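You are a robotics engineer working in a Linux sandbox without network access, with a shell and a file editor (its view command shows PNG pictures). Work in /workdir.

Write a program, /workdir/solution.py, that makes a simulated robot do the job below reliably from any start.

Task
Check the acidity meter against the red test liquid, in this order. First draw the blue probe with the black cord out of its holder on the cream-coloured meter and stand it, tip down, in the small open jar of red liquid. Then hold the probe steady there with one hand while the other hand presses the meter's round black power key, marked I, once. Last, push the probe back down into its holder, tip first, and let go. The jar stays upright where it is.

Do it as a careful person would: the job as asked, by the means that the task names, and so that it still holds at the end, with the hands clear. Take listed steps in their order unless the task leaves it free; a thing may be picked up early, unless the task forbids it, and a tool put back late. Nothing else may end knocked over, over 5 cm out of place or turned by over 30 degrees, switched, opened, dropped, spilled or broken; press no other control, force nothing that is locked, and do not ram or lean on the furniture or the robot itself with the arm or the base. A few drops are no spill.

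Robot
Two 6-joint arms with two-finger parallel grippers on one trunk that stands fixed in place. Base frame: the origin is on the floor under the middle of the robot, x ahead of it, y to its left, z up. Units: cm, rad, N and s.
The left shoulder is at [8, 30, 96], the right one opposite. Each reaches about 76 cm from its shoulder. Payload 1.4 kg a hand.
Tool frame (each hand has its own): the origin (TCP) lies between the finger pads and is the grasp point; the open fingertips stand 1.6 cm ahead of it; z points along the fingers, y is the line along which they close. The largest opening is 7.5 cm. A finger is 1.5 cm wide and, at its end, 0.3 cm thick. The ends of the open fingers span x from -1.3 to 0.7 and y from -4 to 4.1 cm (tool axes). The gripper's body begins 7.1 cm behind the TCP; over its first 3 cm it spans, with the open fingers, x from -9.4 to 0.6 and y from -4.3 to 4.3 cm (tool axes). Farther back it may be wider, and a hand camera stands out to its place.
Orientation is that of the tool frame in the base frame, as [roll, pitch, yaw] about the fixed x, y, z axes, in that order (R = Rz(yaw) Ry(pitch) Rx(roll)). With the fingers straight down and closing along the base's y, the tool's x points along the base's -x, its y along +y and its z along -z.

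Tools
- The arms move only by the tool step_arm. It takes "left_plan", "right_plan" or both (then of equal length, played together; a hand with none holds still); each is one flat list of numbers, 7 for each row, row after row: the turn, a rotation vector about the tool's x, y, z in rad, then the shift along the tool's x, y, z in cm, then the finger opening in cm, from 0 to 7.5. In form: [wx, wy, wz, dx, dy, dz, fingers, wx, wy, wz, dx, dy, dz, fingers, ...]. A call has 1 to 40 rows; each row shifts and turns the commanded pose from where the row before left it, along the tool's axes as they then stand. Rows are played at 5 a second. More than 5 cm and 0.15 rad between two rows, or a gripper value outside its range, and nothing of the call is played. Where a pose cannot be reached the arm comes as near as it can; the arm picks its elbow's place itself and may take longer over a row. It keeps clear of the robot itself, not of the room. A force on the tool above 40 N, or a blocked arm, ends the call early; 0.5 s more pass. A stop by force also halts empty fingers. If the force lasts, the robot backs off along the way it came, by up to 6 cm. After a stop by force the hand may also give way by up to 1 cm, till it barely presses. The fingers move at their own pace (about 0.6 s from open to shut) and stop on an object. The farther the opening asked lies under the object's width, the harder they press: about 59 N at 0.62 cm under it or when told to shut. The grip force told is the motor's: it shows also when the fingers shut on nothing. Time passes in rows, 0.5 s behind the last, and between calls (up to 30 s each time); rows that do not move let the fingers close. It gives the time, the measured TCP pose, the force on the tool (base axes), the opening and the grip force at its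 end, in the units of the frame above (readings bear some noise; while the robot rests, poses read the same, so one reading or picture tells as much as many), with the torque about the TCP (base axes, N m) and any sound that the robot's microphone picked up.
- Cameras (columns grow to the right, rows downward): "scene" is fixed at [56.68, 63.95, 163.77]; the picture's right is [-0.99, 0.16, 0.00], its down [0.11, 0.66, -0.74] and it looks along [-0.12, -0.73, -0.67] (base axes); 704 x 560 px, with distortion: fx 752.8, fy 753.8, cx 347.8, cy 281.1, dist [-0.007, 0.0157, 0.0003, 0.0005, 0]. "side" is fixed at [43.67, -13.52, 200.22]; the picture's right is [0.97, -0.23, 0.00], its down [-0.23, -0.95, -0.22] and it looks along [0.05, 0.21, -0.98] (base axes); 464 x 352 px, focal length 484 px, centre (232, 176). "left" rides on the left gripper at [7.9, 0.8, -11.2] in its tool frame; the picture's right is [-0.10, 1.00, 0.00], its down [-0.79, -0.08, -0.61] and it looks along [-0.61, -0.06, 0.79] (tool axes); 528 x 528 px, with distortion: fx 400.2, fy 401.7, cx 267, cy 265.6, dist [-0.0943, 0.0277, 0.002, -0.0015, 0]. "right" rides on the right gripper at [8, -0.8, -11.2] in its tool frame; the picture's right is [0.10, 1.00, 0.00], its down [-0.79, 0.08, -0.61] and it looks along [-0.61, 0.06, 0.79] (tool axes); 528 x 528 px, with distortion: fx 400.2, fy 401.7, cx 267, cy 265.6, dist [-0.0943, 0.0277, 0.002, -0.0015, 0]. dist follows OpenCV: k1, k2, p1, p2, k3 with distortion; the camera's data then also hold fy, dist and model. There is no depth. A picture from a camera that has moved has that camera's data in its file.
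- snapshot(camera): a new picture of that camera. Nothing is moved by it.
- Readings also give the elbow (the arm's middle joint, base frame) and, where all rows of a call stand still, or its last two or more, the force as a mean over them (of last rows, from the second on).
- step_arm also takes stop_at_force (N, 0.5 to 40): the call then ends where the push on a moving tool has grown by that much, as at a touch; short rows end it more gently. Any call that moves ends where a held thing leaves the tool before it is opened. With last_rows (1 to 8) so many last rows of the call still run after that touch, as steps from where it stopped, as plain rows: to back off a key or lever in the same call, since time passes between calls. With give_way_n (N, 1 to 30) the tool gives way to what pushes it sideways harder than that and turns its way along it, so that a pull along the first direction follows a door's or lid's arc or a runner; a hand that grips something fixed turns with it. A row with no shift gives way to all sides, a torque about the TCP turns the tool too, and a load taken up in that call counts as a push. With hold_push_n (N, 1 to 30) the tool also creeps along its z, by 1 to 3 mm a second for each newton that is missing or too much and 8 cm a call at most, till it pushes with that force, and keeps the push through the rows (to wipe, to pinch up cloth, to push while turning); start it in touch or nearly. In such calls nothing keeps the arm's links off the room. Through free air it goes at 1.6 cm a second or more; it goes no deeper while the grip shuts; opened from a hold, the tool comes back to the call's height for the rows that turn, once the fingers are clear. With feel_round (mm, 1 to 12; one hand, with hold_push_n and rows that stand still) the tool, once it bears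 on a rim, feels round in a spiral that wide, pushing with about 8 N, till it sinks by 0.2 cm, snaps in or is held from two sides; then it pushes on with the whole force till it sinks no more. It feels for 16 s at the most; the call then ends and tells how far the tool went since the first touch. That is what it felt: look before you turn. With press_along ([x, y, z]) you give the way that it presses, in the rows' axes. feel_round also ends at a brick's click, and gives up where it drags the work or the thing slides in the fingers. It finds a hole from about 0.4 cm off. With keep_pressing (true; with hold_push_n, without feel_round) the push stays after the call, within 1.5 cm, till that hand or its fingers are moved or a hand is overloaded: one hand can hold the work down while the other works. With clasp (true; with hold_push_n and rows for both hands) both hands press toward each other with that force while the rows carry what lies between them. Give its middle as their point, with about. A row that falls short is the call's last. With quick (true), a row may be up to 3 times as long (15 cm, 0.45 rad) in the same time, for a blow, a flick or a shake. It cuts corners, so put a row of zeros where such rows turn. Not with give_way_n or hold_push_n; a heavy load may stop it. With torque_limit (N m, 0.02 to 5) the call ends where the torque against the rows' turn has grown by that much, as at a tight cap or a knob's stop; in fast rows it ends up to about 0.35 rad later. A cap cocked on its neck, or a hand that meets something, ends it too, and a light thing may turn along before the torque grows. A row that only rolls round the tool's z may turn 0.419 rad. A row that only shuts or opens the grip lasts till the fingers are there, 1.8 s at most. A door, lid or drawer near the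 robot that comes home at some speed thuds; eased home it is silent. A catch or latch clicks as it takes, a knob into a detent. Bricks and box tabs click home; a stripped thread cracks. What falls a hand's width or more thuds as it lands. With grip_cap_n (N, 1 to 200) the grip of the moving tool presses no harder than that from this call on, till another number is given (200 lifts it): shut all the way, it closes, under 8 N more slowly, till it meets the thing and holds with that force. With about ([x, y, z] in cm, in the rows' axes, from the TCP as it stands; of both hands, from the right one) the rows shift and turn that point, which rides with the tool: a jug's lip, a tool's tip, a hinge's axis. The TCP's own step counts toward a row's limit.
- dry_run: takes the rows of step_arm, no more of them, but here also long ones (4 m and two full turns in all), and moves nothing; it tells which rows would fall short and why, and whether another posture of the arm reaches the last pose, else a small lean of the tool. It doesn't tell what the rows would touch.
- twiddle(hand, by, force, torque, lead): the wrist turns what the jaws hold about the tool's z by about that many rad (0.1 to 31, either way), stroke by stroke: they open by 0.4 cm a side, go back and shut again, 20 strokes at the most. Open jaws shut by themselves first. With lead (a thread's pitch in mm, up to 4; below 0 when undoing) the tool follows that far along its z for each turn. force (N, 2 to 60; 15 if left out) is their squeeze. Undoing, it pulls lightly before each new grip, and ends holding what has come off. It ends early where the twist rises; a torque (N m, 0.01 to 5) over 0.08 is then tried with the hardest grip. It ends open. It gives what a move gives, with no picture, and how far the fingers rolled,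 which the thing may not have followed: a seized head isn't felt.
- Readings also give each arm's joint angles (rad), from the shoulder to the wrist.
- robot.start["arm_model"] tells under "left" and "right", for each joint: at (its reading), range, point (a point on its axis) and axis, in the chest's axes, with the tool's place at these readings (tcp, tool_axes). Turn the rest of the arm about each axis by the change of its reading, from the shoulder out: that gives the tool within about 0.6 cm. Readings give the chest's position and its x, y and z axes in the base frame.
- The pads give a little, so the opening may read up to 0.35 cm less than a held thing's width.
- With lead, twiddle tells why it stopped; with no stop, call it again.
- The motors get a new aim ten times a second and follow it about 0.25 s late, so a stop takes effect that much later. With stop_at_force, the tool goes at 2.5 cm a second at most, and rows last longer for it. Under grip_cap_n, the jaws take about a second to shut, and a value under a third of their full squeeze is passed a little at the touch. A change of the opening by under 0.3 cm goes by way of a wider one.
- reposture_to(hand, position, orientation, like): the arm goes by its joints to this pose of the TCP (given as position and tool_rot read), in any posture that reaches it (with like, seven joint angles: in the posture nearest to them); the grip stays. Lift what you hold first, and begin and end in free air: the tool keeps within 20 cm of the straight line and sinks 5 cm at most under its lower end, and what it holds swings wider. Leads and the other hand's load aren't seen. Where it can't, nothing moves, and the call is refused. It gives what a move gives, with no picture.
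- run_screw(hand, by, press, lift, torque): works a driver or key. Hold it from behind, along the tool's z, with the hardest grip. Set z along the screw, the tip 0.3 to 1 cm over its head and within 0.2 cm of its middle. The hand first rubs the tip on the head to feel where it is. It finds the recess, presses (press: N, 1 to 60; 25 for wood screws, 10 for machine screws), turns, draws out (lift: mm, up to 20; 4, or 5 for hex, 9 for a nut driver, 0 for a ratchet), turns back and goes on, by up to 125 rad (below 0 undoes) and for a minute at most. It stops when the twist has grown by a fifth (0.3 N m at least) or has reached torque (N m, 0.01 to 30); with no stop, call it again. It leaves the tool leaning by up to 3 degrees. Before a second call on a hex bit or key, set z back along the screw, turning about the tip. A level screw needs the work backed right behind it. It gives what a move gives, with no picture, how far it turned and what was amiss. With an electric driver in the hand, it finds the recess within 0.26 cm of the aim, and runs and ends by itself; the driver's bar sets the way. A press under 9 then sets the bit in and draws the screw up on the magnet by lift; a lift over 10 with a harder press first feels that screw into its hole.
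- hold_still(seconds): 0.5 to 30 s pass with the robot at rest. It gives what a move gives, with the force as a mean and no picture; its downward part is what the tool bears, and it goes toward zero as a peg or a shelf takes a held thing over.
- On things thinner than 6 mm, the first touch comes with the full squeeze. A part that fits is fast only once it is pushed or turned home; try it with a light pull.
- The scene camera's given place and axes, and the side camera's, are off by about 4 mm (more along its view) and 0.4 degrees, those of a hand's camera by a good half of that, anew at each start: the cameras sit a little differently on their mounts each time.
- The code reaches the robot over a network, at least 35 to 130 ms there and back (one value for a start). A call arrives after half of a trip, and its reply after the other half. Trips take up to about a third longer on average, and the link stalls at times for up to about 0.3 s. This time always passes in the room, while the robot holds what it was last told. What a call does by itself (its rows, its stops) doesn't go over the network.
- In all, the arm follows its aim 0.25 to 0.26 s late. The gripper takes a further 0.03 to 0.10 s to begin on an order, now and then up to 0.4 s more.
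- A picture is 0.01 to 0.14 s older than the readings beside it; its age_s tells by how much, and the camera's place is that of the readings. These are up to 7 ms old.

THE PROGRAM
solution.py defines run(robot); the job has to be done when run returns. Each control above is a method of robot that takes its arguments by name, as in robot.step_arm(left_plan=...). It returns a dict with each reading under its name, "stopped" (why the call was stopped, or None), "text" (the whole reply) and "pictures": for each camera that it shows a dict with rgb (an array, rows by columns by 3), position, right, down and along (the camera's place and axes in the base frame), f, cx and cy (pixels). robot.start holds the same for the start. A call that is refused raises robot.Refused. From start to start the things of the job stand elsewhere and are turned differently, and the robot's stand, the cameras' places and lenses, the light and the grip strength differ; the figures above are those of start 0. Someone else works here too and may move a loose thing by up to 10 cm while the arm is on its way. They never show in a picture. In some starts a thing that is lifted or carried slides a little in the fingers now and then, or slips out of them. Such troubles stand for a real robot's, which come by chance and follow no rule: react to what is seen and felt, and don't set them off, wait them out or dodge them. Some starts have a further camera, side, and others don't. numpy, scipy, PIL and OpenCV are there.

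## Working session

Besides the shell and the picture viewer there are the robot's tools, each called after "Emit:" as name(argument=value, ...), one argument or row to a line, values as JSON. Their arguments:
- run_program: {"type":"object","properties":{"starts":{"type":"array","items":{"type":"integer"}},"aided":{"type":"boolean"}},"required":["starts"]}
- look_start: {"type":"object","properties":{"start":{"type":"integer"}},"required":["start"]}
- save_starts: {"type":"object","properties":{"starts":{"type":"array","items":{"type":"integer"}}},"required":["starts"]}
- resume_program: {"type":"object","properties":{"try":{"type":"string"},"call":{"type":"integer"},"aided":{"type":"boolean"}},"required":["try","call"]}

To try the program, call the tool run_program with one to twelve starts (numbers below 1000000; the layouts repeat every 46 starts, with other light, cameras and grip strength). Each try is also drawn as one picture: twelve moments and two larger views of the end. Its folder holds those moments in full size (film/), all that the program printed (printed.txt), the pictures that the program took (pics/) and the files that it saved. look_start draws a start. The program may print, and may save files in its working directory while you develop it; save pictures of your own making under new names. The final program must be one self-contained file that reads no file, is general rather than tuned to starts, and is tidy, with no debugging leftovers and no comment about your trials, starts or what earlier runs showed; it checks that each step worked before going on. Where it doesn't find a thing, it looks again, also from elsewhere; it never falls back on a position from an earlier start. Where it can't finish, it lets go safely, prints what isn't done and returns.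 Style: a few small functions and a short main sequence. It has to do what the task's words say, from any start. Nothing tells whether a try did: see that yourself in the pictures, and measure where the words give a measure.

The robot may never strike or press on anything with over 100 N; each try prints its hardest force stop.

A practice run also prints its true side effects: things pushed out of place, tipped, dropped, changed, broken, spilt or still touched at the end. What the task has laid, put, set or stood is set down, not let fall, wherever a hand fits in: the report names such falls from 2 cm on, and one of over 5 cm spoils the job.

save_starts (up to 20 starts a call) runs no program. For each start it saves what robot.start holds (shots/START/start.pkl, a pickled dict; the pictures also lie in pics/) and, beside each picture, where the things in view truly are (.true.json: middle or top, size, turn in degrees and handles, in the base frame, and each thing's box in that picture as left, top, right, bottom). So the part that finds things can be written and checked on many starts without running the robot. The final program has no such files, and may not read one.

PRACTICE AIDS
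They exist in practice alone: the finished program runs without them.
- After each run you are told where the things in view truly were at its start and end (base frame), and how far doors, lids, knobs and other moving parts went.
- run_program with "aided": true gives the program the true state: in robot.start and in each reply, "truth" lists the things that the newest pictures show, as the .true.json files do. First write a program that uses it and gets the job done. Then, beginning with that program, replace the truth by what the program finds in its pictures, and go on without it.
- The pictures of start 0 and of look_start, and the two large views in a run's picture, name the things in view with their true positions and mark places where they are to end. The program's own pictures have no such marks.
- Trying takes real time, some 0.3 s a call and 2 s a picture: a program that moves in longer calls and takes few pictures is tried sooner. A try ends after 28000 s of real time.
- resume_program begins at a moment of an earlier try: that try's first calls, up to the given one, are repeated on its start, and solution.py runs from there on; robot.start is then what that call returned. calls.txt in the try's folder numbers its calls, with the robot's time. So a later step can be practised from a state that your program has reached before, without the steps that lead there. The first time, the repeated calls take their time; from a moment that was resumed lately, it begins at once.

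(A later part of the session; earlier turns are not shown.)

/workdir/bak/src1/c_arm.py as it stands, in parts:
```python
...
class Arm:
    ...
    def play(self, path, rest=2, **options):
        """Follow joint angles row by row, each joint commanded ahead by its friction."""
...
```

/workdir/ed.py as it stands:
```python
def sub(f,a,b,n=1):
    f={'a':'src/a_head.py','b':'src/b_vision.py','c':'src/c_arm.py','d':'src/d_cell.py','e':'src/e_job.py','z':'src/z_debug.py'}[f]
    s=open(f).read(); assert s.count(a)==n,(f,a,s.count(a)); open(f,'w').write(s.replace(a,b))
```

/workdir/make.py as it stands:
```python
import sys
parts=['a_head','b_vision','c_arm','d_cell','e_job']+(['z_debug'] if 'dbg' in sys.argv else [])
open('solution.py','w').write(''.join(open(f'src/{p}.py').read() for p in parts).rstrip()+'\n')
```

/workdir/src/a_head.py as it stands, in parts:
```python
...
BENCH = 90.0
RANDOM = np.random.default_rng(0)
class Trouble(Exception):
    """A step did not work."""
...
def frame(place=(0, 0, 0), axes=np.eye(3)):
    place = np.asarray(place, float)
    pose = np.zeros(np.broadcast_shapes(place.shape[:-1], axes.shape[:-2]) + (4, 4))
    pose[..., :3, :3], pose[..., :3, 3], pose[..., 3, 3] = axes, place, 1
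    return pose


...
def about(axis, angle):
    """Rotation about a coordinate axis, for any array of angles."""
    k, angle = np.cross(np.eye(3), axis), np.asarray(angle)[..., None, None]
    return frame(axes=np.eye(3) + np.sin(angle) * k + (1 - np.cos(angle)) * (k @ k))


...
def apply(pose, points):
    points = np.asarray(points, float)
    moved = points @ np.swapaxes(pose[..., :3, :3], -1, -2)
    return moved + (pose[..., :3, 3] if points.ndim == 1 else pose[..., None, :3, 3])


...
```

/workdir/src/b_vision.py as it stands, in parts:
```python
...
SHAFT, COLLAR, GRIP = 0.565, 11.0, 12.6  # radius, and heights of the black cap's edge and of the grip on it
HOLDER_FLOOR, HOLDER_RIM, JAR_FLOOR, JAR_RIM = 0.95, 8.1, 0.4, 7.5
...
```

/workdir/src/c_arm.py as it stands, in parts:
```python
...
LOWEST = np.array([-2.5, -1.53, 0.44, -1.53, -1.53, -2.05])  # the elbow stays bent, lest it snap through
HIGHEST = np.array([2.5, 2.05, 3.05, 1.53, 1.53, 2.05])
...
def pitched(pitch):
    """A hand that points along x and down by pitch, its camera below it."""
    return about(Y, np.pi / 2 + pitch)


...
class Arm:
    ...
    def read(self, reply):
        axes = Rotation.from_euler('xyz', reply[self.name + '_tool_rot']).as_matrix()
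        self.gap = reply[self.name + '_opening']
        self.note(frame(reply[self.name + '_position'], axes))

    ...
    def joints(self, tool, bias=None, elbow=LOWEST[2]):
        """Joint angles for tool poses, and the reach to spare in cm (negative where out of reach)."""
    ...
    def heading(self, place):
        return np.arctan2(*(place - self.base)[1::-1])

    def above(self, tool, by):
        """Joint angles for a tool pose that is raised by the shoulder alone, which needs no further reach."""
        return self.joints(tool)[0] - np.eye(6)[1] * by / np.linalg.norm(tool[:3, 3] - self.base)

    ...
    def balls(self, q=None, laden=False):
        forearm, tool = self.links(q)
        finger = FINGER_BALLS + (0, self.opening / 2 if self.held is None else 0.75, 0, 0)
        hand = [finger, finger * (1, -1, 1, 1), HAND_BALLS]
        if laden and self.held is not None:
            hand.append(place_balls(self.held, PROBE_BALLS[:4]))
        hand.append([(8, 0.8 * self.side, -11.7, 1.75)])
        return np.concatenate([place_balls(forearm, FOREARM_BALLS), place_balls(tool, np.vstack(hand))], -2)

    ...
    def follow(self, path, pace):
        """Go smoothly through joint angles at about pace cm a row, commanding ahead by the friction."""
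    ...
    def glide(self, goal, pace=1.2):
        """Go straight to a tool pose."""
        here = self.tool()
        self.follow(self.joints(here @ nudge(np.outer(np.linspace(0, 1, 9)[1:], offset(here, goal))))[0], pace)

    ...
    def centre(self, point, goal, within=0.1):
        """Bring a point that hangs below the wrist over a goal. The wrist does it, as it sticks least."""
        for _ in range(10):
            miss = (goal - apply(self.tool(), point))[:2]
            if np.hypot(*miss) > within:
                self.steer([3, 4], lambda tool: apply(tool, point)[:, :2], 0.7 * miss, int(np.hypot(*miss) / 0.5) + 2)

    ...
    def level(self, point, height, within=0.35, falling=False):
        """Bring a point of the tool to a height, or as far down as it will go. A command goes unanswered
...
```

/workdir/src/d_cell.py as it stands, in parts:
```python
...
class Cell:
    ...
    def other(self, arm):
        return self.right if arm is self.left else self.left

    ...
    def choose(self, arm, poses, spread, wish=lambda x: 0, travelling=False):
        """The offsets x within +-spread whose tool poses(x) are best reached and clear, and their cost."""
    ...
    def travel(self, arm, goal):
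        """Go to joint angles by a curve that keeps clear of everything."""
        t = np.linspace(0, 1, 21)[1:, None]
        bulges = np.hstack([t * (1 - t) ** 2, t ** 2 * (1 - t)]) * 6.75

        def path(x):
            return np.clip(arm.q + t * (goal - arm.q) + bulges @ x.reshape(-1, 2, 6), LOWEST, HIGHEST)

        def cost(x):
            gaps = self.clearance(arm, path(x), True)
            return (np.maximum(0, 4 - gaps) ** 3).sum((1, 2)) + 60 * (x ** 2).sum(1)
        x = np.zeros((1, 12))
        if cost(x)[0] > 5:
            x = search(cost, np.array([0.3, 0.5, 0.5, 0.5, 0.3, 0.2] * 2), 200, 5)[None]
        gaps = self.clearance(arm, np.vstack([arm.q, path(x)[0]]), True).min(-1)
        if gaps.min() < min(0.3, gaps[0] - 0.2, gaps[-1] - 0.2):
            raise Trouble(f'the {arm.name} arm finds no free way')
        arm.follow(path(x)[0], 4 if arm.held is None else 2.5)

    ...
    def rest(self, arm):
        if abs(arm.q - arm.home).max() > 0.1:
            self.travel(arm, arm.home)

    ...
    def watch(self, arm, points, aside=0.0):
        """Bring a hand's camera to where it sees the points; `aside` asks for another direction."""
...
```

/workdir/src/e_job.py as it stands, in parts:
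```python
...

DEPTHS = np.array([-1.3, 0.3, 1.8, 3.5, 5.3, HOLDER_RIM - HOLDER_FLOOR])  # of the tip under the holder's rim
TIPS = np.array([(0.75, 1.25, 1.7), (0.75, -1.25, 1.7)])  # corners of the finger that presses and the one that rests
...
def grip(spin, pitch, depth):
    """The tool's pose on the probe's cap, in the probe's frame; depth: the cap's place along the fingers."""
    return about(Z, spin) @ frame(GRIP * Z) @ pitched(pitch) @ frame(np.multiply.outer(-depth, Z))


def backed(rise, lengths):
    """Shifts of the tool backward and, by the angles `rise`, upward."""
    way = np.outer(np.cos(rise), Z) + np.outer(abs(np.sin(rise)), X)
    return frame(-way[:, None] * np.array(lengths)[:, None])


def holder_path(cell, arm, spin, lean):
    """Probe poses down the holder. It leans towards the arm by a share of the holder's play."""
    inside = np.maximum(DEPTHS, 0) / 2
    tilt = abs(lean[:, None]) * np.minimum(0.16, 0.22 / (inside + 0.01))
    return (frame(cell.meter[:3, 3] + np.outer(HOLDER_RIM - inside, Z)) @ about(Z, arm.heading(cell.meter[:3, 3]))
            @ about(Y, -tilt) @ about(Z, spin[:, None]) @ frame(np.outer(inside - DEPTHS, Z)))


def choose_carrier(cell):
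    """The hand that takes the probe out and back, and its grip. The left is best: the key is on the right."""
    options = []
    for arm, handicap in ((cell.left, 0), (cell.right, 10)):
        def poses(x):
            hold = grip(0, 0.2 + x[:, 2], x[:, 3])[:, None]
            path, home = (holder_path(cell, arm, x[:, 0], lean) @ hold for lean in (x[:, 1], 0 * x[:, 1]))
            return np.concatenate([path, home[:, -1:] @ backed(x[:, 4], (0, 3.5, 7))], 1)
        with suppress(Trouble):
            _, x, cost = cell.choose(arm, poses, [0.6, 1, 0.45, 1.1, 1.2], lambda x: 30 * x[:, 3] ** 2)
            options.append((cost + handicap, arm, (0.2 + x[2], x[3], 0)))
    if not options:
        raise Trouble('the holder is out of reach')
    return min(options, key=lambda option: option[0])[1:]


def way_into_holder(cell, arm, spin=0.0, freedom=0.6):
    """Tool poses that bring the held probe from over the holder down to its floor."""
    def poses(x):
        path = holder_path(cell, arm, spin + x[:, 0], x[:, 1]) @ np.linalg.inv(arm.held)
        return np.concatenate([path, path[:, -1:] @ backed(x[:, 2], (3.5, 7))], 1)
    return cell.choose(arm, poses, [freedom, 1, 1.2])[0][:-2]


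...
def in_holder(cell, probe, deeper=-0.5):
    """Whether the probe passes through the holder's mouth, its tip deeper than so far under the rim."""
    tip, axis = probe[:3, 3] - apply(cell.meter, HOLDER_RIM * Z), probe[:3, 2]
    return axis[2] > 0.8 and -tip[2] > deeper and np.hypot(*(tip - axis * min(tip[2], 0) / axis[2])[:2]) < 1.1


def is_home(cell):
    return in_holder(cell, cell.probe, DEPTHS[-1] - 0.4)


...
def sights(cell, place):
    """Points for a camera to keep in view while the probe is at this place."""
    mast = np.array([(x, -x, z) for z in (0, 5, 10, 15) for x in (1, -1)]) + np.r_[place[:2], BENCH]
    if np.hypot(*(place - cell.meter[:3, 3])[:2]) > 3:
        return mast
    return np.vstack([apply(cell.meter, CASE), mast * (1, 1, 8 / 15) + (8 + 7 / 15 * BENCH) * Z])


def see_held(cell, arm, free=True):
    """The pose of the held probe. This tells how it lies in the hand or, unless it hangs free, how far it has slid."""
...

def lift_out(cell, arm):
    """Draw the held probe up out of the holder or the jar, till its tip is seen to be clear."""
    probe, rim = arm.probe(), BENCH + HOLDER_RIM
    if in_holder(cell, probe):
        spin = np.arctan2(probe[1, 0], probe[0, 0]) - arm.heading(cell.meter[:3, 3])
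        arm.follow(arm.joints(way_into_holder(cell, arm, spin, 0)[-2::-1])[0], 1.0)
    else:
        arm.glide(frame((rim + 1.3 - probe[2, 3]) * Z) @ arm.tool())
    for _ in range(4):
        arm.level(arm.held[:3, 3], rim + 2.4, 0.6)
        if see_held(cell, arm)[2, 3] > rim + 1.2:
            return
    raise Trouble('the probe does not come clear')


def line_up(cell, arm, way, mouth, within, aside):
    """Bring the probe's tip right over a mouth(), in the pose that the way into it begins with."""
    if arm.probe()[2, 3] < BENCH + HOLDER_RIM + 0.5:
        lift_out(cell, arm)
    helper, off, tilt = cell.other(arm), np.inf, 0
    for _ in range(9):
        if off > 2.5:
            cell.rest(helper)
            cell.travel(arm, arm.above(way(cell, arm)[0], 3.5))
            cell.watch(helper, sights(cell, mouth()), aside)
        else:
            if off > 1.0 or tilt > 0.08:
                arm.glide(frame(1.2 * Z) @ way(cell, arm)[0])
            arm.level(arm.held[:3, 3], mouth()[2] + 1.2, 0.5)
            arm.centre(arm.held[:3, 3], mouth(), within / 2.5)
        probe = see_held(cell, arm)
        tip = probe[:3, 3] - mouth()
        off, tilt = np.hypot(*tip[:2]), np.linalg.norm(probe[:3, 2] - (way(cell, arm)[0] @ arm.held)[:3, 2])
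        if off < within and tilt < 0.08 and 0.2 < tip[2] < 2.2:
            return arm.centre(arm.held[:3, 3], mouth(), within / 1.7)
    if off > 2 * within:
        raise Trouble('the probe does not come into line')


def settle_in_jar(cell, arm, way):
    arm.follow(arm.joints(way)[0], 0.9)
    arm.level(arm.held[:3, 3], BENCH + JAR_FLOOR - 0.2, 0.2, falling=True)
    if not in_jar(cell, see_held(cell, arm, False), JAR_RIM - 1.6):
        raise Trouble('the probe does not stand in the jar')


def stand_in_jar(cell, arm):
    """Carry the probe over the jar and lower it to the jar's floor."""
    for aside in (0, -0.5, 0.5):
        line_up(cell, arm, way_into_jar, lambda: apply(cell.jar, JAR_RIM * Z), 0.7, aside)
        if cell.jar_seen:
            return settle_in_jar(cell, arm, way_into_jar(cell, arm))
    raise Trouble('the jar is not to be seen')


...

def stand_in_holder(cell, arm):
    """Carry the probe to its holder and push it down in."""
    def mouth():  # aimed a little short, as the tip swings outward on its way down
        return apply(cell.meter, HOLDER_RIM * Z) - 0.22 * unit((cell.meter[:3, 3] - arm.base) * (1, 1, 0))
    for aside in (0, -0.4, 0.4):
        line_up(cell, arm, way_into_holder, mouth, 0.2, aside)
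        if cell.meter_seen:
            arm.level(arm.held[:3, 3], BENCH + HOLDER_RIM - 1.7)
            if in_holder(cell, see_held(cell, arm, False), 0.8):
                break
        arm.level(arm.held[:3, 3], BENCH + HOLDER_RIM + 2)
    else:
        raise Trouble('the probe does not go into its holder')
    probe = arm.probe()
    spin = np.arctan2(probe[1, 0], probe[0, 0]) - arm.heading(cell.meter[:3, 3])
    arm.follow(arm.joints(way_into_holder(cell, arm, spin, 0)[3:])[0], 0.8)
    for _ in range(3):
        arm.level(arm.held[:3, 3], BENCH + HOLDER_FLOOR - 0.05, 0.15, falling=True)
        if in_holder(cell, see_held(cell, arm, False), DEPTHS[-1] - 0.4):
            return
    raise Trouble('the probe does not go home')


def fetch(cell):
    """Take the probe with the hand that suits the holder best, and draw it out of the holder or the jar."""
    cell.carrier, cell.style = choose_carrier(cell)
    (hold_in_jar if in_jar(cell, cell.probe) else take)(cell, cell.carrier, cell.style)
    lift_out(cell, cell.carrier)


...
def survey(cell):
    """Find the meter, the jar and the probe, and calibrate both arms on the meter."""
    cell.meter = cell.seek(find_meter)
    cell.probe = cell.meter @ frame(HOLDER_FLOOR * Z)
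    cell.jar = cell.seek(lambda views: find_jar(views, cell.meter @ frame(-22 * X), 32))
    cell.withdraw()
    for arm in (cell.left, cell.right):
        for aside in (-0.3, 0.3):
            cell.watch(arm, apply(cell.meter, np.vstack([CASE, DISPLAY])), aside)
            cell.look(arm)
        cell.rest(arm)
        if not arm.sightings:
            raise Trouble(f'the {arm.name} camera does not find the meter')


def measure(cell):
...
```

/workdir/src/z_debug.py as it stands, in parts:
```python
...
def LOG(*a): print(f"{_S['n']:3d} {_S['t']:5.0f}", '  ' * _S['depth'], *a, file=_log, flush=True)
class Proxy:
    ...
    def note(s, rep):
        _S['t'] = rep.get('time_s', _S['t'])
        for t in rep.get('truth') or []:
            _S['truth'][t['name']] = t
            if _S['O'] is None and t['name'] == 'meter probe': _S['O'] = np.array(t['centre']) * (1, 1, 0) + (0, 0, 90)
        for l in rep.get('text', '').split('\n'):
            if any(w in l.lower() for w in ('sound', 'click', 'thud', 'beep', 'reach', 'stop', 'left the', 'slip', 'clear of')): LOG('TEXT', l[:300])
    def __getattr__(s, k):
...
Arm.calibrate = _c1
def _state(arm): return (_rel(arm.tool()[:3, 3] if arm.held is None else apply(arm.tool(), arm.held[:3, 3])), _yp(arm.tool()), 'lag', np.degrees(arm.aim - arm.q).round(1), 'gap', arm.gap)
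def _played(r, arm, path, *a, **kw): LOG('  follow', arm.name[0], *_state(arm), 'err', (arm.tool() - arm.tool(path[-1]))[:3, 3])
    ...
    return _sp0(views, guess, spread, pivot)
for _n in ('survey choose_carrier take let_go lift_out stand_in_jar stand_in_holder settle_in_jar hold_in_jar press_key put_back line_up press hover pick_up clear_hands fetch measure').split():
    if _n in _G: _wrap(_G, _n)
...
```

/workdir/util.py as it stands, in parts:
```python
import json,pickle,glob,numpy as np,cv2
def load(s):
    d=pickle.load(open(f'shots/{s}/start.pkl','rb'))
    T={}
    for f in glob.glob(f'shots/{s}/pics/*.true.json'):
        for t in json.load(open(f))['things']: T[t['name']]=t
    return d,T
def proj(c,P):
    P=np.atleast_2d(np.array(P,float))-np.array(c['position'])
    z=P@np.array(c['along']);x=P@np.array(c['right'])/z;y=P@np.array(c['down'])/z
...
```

View /workdir/o.png

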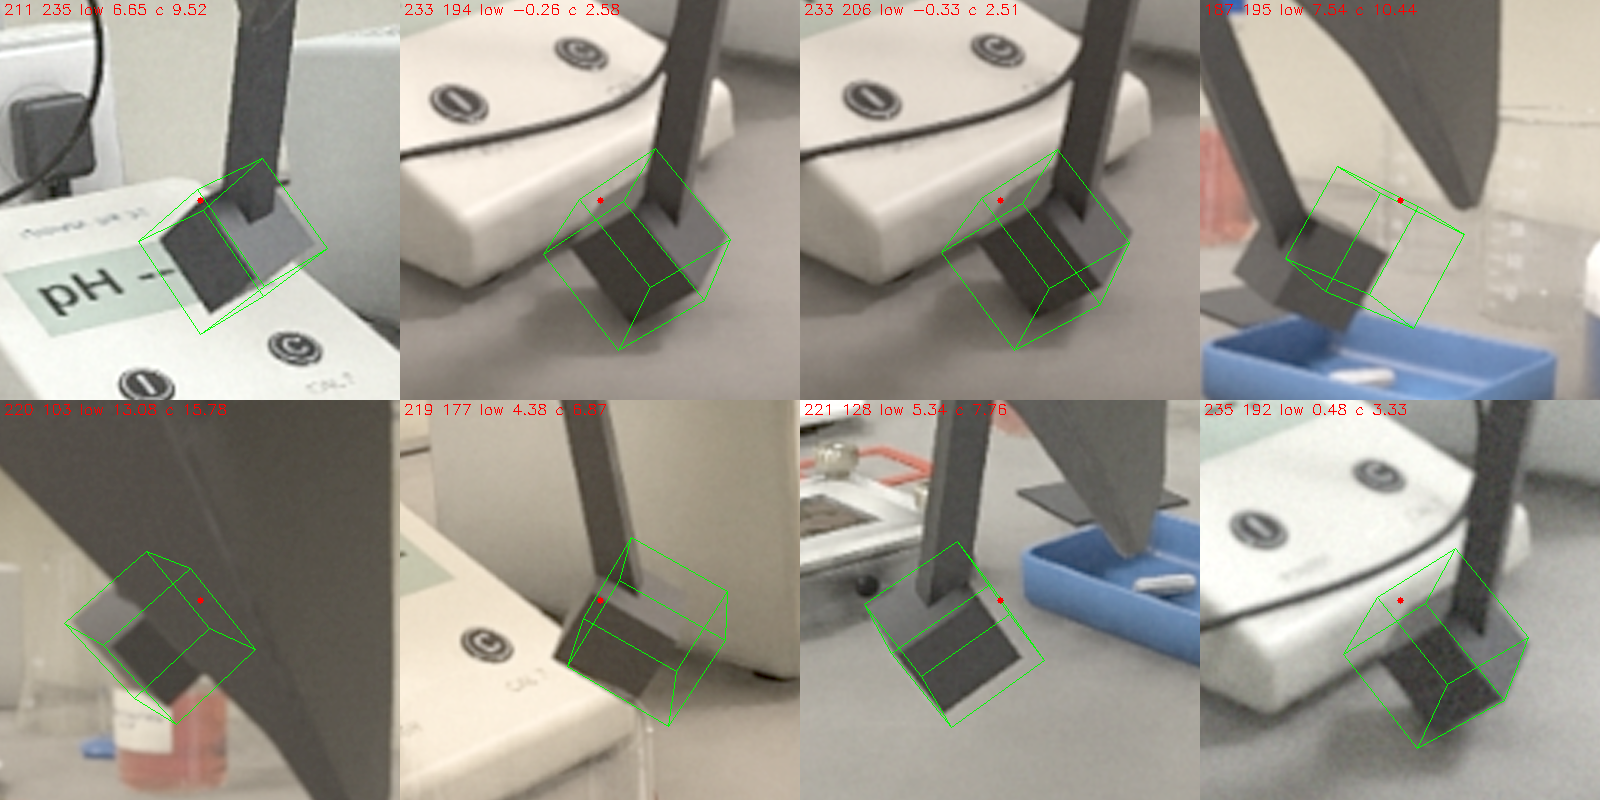

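```bash
cd /workdir; cat ed.py; python - <<'E'
from ed import sub
sub('c', "hand.append([(8, 0.8 * self.side, -11.7, 1.75)])", "hand.append([(8.75, 0.8 * self.side, -12.25, 1.55)])  # the camera")
sub('d', """        bulges = np.hstack([t * (1 - t) ** 2, t ** 2 * (1 - t)]) * 6.75

        def path(x):
            return np.clip(arm.q + t * (goal - arm.q) + bulges @ x.reshape(-1, 2, 6), LOWEST, HIGHEST)
""", """        bulges = np.hstack([t * (1 - t) ** 2, t ** 2 * (1 - t)]) * 6.75
        lowest = np.r_[LOWEST[:2], min(0.7, arm.q[2], goal[2]), LOWEST[3:]]

        def path(x):
            return np.clip(arm.q + t * (goal - arm.q) + bulges @ x.reshape(-1, 2, 6), lowest, HIGHEST)
""")
sub('e', "DEPTHS = np.array([-1.3, 0.3, 1.8, 3.5, 5.3, HOLDER_RIM - HOLDER_FLOOR])  # of the tip under the holder's rim",
"""DEPTHS = np.array([-1.3, 0.3, 1.8, 3.5, 5.0, 6.3])  # of the tip under the holder's rim, on its way in
HOME = HOLDER_RIM - HOLDER_FLOOR
# Where the tip is aimed at the holder's mouth, try by try: a little short, as it swings outward on its way down.
AIMS = [(-0.22, 0), (-0.45, 0), (-0.25, 0.25), (-0.25, -0.25), (-0.22, 0), (0, 0)]""")
sub('e', """    return about(Z, spin) @ frame(GRIP * Z) @ pitched(pitch) @ frame(np.multiply.outer(-depth, Z))""",
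"""    height, back = (frame(np.multiply.outer(length, Z)) for length in (GRIP + 0.4 * depth, -depth))
    return about(Z, spin) @ height @ pitched(pitch) @ back""")
sub('e', """    \"\"\"Probe poses down the holder. It leans towards the arm by a share of the holder's play.\"\"\"
    inside = np.maximum(DEPTHS, 0) / 2
    tilt = abs(lean[:, None]) * np.minimum(0.16, 0.22 / (inside + 0.01))""",
"""    \"\"\"Probe poses down the holder. It leans towards the arm, as far as the holder's play allows.\"\"\"
    inside = np.maximum(DEPTHS, 0) / 2
    tilt = np.minimum(abs(lean[:, None]), 0.22 / (inside + 0.01))""")
sub('e', """    for arm, handicap in ((cell.left, 0), (cell.right, 10)):
        def poses(x):
            hold = grip(0, 0.2 + x[:, 2], x[:, 3])[:, None]
            path, home = (holder_path(cell, arm, x[:, 0], lean) @ hold for lean in (x[:, 1], 0 * x[:, 1]))
            return np.concatenate([path, home[:, -1:] @ backed(x[:, 4], (0, 3.5, 7))], 1)
        with suppress(Trouble):
            _, x, cost = cell.choose(arm, poses, [0.6, 1, 0.45, 1.1, 1.2], lambda x: 30 * x[:, 3] ** 2)
            options.append((cost + handicap, arm, (0.2 + x[2], x[3], 0)))""",
"""    for arm in (cell.left, cell.right):
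        def poses(x):
            hold = grip(0, 0.2 + x[:, 2], x[:, 3])[:, None]
            path, upright = (holder_path(cell, arm, x[:, 0], lean) @ hold for lean in (x[:, 1], 0 * x[:, 1]))
            home = frame((DEPTHS[-1] - HOME) * Z) @ upright[:, -1:]
            return np.concatenate([path, home @ backed(x[:, 4], (0, 3.5, 7))], 1)
        with suppress(Trouble):
            _, x, cost = cell.choose(arm, poses, [0.6, 0.2, 0.45, 1.1, 1.2], lambda x: 30 * x[:, 3] ** 2)
            options.append((cost + 10 * (arm is cell.right) - 60 * (arm is cell.carrier), arm, (0.2 + x[2], x[3], 0)))""")
sub('e', """    \"\"\"Tool poses that bring the held probe from over the holder down to its floor.\"\"\"""", """    \"\"\"Tool poses that bring the held probe from over the holder nearly down to its floor.\"\"\"""")
sub('e', """    return cell.choose(arm, poses, [freedom, 1, 1.2])[0][:-2]""",
"""
    def wish(x):  # a stretched arm is unsteady, so it is to have reach to spare while the tip seeks the mouth
        return 20 * np.maximum(0, 1.5 - arm.joints(poses(x)[:, 0])[1]) ** 2
    return cell.choose(arm, poses, [freedom, 0.25, 1.2], wish)[0][:-2]""")
sub('e', "    return in_holder(cell, cell.probe, DEPTHS[-1] - 0.4)", "    return in_holder(cell, cell.probe, HOME - 0.4)")
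sub('e', """        spin = np.arctan2(probe[1, 0], probe[0, 0]) - arm.heading(cell.meter[:3, 3])
        arm.follow(arm.joints(way_into_holder(cell, arm, spin, 0)[-2::-1])[0], 1.0)""",
"""        slide(cell, arm, np.flatnonzero(DEPTHS < max(0, rim - probe[2, 3] - 1.5))[::-1])""")
sub('e', """def lift_out(cell, arm):""", """def slide(cell, arm, stages):
    \"\"\"Move the held probe along the holder, through these of its DEPTHS, without turning it.\"\"\"
    probe = arm.probe()
    spin = np.arctan2(probe[1, 0], probe[0, 0]) - arm.heading(cell.meter[:3, 3])
    arm.follow(arm.joints(way_into_holder(cell, arm, spin, 0)[stages])[0], 0.9)


def lift_out(cell, arm):""")
s=open('src/e_job.py').read()
a=s.index('def line_up('); b=s.index('def settle_in_jar(')
s=s[:a]+'''def carry(cell, arm, way, place, aside=0.0):
    """Carry the probe over the place that a way leads into, and set the other hand to watch it there."""
    if arm.probe()[2, 3] < BENCH + HOLDER_RIM + 0.5:
        lift_out(cell, arm)
    cell.rest(cell.other(arm))
    cell.travel(arm, arm.above(way(cell, arm)[0], 2.5))
    cell.watch(cell.other(arm), sights(cell, place), aside)


def line_up(cell, arm, way, mouth, within):
    """Bring the probe's tip right over a mouth(), in the pose that the way into it begins with."""
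    for _ in range(9):
        probe = see_held(cell, arm)
        tip, start = probe[:3, 3] - mouth(), way(cell, arm)[0]
        off, tilt = np.hypot(*tip[:2]), np.linalg.norm(probe[:3, 2] - (start @ arm.held)[:3, 2])
        if off < within and tilt < 0.08 and 0.2 < tip[2] < 2.2:
            return arm.centre(arm.held[:3, 3], mouth(), within / 1.7)
        if off > 2.5:
            carry(cell, arm, way, mouth())
            continue
        if off > 1.0 or tilt > 0.08:
            arm.glide(frame(1.2 * Z) @ start)
        arm.level(arm.held[:3, 3], mouth()[2] + 1.2, 0.5)
        arm.centre(arm.held[:3, 3], mouth(), within / 2.5)
    if off > 2 * within:
        raise Trouble('the probe does not come into line')


'''+s[b:]
a=s.index('def stand_in_holder('); b=s.index('def fetch(')
s=s[:a]+'''def enter_holder(cell, arm, aim):
    """Lower the probe's tip into the holder's mouth; tells whether it went in, and else lifts it again."""
    def mouth():
        place = cell.meter[:3, 3]
        return place + apply(about(Z, arm.heading(place)), (*aim, HOLDER_RIM))
    line_up(cell, arm, way_into_holder, mouth, 0.2)
    if not cell.meter_seen:
        cell.watch(cell.other(arm), sights(cell, mouth()), RANDOM.uniform(-0.5, 0.5))
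        return False
    arm.level(arm.held[:3, 3], mouth()[2] - 1.7)
    if in_holder(cell, see_held(cell, arm, False), 0.8):
        return True
    arm.level(arm.held[:3, 3], mouth()[2] + 1.2)
    return False


def stand_in_holder(cell, arm):
    """Carry the probe to its holder and push it down in."""
    carry(cell, arm, way_into_holder, cell.meter[:3, 3])
    if not any(enter_holder(cell, arm, aim) for aim in AIMS):
        raise Trouble('the probe does not go into its holder')
    slide(cell, arm, DEPTHS > 2)
    for short in (0.4, 0.7, 0.9):
        arm.level(arm.held[:3, 3], BENCH + HOLDER_FLOOR - 0.05, 0.15, falling=True)
        if in_holder(cell, see_held(cell, arm, False), HOME - short):
            return
    raise Trouble('the probe does not go home')


'''+s[b:]
open('src/e_job.py','w').write(s)
sub('e', """        line_up(cell, arm, way_into_jar, lambda: apply(cell.jar, JAR_RIM * Z), 0.7, aside)
""", """        carry(cell, arm, way_into_jar, cell.jar[:3, 3], aside)
        line_up(cell, arm, way_into_jar, lambda: apply(cell.jar, JAR_RIM * Z), 0.7)
""")
sub('z', "line_up press hover", "line_up carry enter_holder press hover")
sub('z', "'lag', np.degrees(arm.aim - arm.q).round(1), 'gap', arm.gap)", "'el', round(arm.exact[2], 2), 'lag', np.degrees(arm.aim - arm.q).round(1), 'gap', arm.gap)")
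sub('z', "'slip', 'clear of')): LOG", "'slip', 'clear of')) and 'so far' not in l: LOG")
E
cat t21.py; cat mock.py | head -60
```

```text
def sub(f,a,b,n=1):
    f={'a':'src/a_head.py','b':'src/b_vision.py','c':'src/c_arm.py','d':'src/d_cell.py','e':'src/e_job.py','z':'src/z_debug.py'}[f]
    s=open(f).read(); assert s.count(a)==n,(f,a,s.count(a)); open(f,'w').write(s.replace(a,b))
exec(open('t14.py').read().split("if __name__")[0])
from multiprocessing import Pool
seen={}
for s in range(46):
    T=load(s)[1]; seen.setdefault(tuple(T['meter probe']['centre'][:2]),[]).append(s)
def one(a):
    k,v=a; out=[]
    for err in (0.5,0,-0.8,-1.6):
        c=mk(v[0],err)
        try:
            arm,st=choose_carrier(c); w,h=way_to_probe(c,arm,st); o='%s p%.0f d%.1f s%.1f'%(arm.name[0],np.degrees(st[0]),st[1],arm.joints(w)[1].min())
            arm.held=h; o+=' in%.1f'%arm.joints(way_into_holder(c,arm))[1].min(); arm.held=None
        except Trouble as e: o='NO'
        try: p=on_key(c,c.right); o+=' k%.1f %.1f'%(c.right.joints(p)[1],np.degrees(np.arcsin(-p[2,2])))
        except Trouble: o+=' kNO'
        out.append(o)
    return k,len(v),out
with Pool(2) as p:
    for r in p.map(one,[a for a in sorted(seen.items()) if a[0][0]>70]): print(r[0],r[1],' | '.join(r[2]))
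import sys,time,os
from util import load
src=''.join(open(f'src/{p}.py').read() for p in['a_head','b_vision','c_arm','d_cell','e_job'])
dbg=open('src/z_debug.py').read()
os.makedirs('mock',exist_ok=True)
def one(s,jar=None,lean=1):
    G={};exec(src,G);np=G['np'];frame=G['frame'];Rot=G['Rotation'];Z=G['Z']
    d,T=load(s);O=np.array(T['meter probe']['centre'])*[1,1,0]+[0,0,90];J=np.array(T['red buffer jar']['centre'])*[1,1,0]+[0,0,90]
    if jar is not None: J=J+jar
    class R:
        start=d
        class Refused(Exception): pass
        def hold_still(s,seconds): return s.rep()
        def __init__(s): s.p={h:frame(d[h+'_position'],Rot.from_euler('xyz',d[h+'_tool_rot']).as_matrix()) for h in('left','right')};s.o={h:7.5 for h in s.p};s.t=0;s.n=0
        def rep(s):
            r=dict(stopped=None,text='',time_s=s.t,pictures=d['pictures'])
            for h,p in s.p.items(): r.update({h+'_position':p[:3,3],h+'_tool_rot':Rot.from_matrix(p[:3,:3]).as_euler('xyz'),h+'_opening':max(s.o[h],1.45),h+'_contact_force':0})
            return r
        def step_arm(s,**kw):
            for h in s.p:
                for r in np.reshape(kw.get(h+'_plan',[]),(-1,7)):
                    assert np.linalg.norm(r[:3])<.15 and np.linalg.norm(r[3:6])<5,r
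                    s.p[h]=s.p[h]@frame(r[3:6],Rot.from_rotvec(r[:3]).as_matrix());s.o[h]=r[6];s.t+=.2
            s.t+=.5;return s.rep()
        def snapshot(s,camera): s.n+=1;return s.rep()
    G['FRICTION']=G['FRICTION']*1e-6
    class V: doubt=0;pose=np.eye(4)
    def hv(c,arm): arm.sightings=[1];c.robot.snapshot(camera=arm.name);return V()
    def fv(c): c.robot.snapshot(camera='scene');c.robot.snapshot(camera='side');return [V(),V()]
    G['Cell'].glance=hv;G['Cell'].correct=lambda *a:True;G['Cell'].follow_meter=lambda *a:True;I=iter([0]+[5]*99);G['strokes']=lambda *a:next(I);G['Cell'].fixed_views=fv
    G['find_meter']=lambda v:frame(O);G['find_jar']=lambda *a:frame(J)
    def loc(views,guess,spread,pivot):
        c=G['_S']['cell']
        if pivot>10: return guess,1
        far=np.hypot(*(c.probe[:2,3]-O[:2]))>3
        if spread[3]<.2: return guess,1-far
        w=O+[2,2,0]-J if lean==1 else np.array([np.cos(lean),np.sin(lean),0]);w/=np.linalg.norm(w)
        return frame(J+[0,0,3.9])@G['turn'](np.cross(Z,w)*.35*bool(lean))@frame(-3.7*Z),1*far
    G['see_probe']=loc
    G['register']=lambda *a:0
    exec(dbg.replace("'log.txt'",f"'mock/{s}.txt'").replace("open('fits.pkl', 'wb')","open('/dev/null','wb')"),G)
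    r=R();t=time.time();G['run'](r)
    L=open(f'mock/{s}.txt').read().split('\n');ch=[l for l in L if ' choose ' in l and 'cost' in l]
    print(s,O[:2],J[:2].round(1),'swap' if any('hold_in_jar' in l for l in L) else '    ','t',round(r.t),'pics',r.n,'cpu',round(time.time()-t),'gap',min([float(l.split('gap')[1].split()[0]) for l in ch]+[9]),'cost',max([float(l.split('cost')[1].split()[0]) for l in ch]+[0]),[l.split('TROUBLE')[1] for l in L if 'TROUBLE' in l and 'choose_carrier' not in L[L.index(l)-1]][:4],flush=True)
if __name__=='__main__':
    from multiprocessing import Pool
    with Pool(2) as p: p.starmap(one,[(int(a.split(':')[0]),None,float((a+':1').split(':')[1])) for a in sys.argv[1:]],1)
```

```bash
cd /workdir; export OMP_NUM_THREADS=1 OPENBLAS_NUM_THREADS=1; sed -i "s/arm.held=h; o+=' in%.1f'%arm.joints(way_into_holder(c,arm))\[1\].min()/arm.held=h; W=way_into_holder(c,arm); o+=' in%.1f,%.1f t%.0f'%(arm.joints(W)[1][0],arm.joints(W)[1].min(),np.degrees(np.arccos((W[0]@h)[2,2])))/" t21.py; time python t21.py; python mock.py 0 3 5 41 12 27
```

```text
(73.5, -7.4) 11 r p6 d0.0 s4.1 in1.5,1.5 t1 k5.5 29.8 | r p7 d0.0 s3.3 in1.5,1.5 t3 k5.1 29.6 | r p5 d0.0 s3.1 in1.5,1.5 t3 k4.2 29.8 | r p3 d-0.0 s2.8 in1.5,1.5 t4 k3.6 29.7
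(73.5, -2.4) 3 l p-2 d-0.1 s1.9 in1.7,1.7 t5 k3.9 29.9 | l p-2 d0.1 s1.6 in1.7,1.7 t6 k3.5 29.9 | l p-5 d-0.1 s1.1 in1.7,1.7 t8 k2.8 29.8 | l p-7 d0.1 s0.9 in1.5,1.5 t8 k2.0 30.1
(73.5, 2.6) 1 l p4 d-0.0 s2.6 in1.5,1.5 t4 k2.0 29.9 | l p2 d0.0 s2.6 in1.5,1.5 t4 k2.0 29.0 | l p-1 d-0.0 s2.5 in1.5,1.5 t4 k1.7 27.9 | l p1 d-0.0 s1.5 in1.5,1.5 t6 k1.5 26.4
(78.5, -2.4) 4 r p-11 d0.3 s0.6 in1.5,1.2 t9 k1.0 25.8 | r p-11 d0.3 s0.1 in1.5,0.8 t11 k0.7 25.5 | r p-13 d0.8 s0.0 in1.5,0.6 t11 k0.2 24.8 | r p-14 d1.1 s-0.5 in1.5,0.1 t14 k0.2 22.9
no side
cleared 178 0 [68.5 -2.4] [52.9 13.9]      t 230 pics 97 cpu 12 gap 0.7 cost 24.8 []
no side
cleared 238 3 [78.5 -2.4] [44.4  5.5] swap t 337 pics 127 cpu 12 gap 0.5 cost 141.5 []
no side
cleared 233 41 [ 68.5 -22.4] [ 50.  -10.7] swap t 311 pics 127 cpu 9 gap 0.7 cost 24.1 []
no side
cleared 240 5 [78.5 -2.4] [45.4 -2. ] swap t 342 pics 127 cpu 12 gap 0.5 cost 140.9 []
no side
cleared 178 12 [68.5 -2.4] [48.4  2.9]      t 223 pics 97 cpu 12 gap 0.7 cost 24.8 []
no side
cleared 236 27 [78.5 -2.4] [44.6 12.9] swap t 328 pics 127 cpu 13 gap 0.5 cost 144.5 []
real	0m9.680s
user	0m18.062s
sys	0m0.365s
```

```bash
cd /workdir; grep -B1 -E "cost ([5-9][0-9]|1[0-9][0-9])\." mock/3.txt | cut -c1-140 | head -20
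```

```text
 24    44      choose_carrier
 24    44          choose l [ 0.01  0.11 -0.45  1.1   0.26] cost 141.1 gap 0.5 spare -0.8
--
168   230      choose_carrier
168   230          choose l [ 0.01 -0.12 -0.45  1.1  -0.61] cost 141.5 gap 0.5 spare -0.8
```

```bash
cd /workdir; python make.py dbg; cp -r src bak/src9
```

```text
(no output)
```

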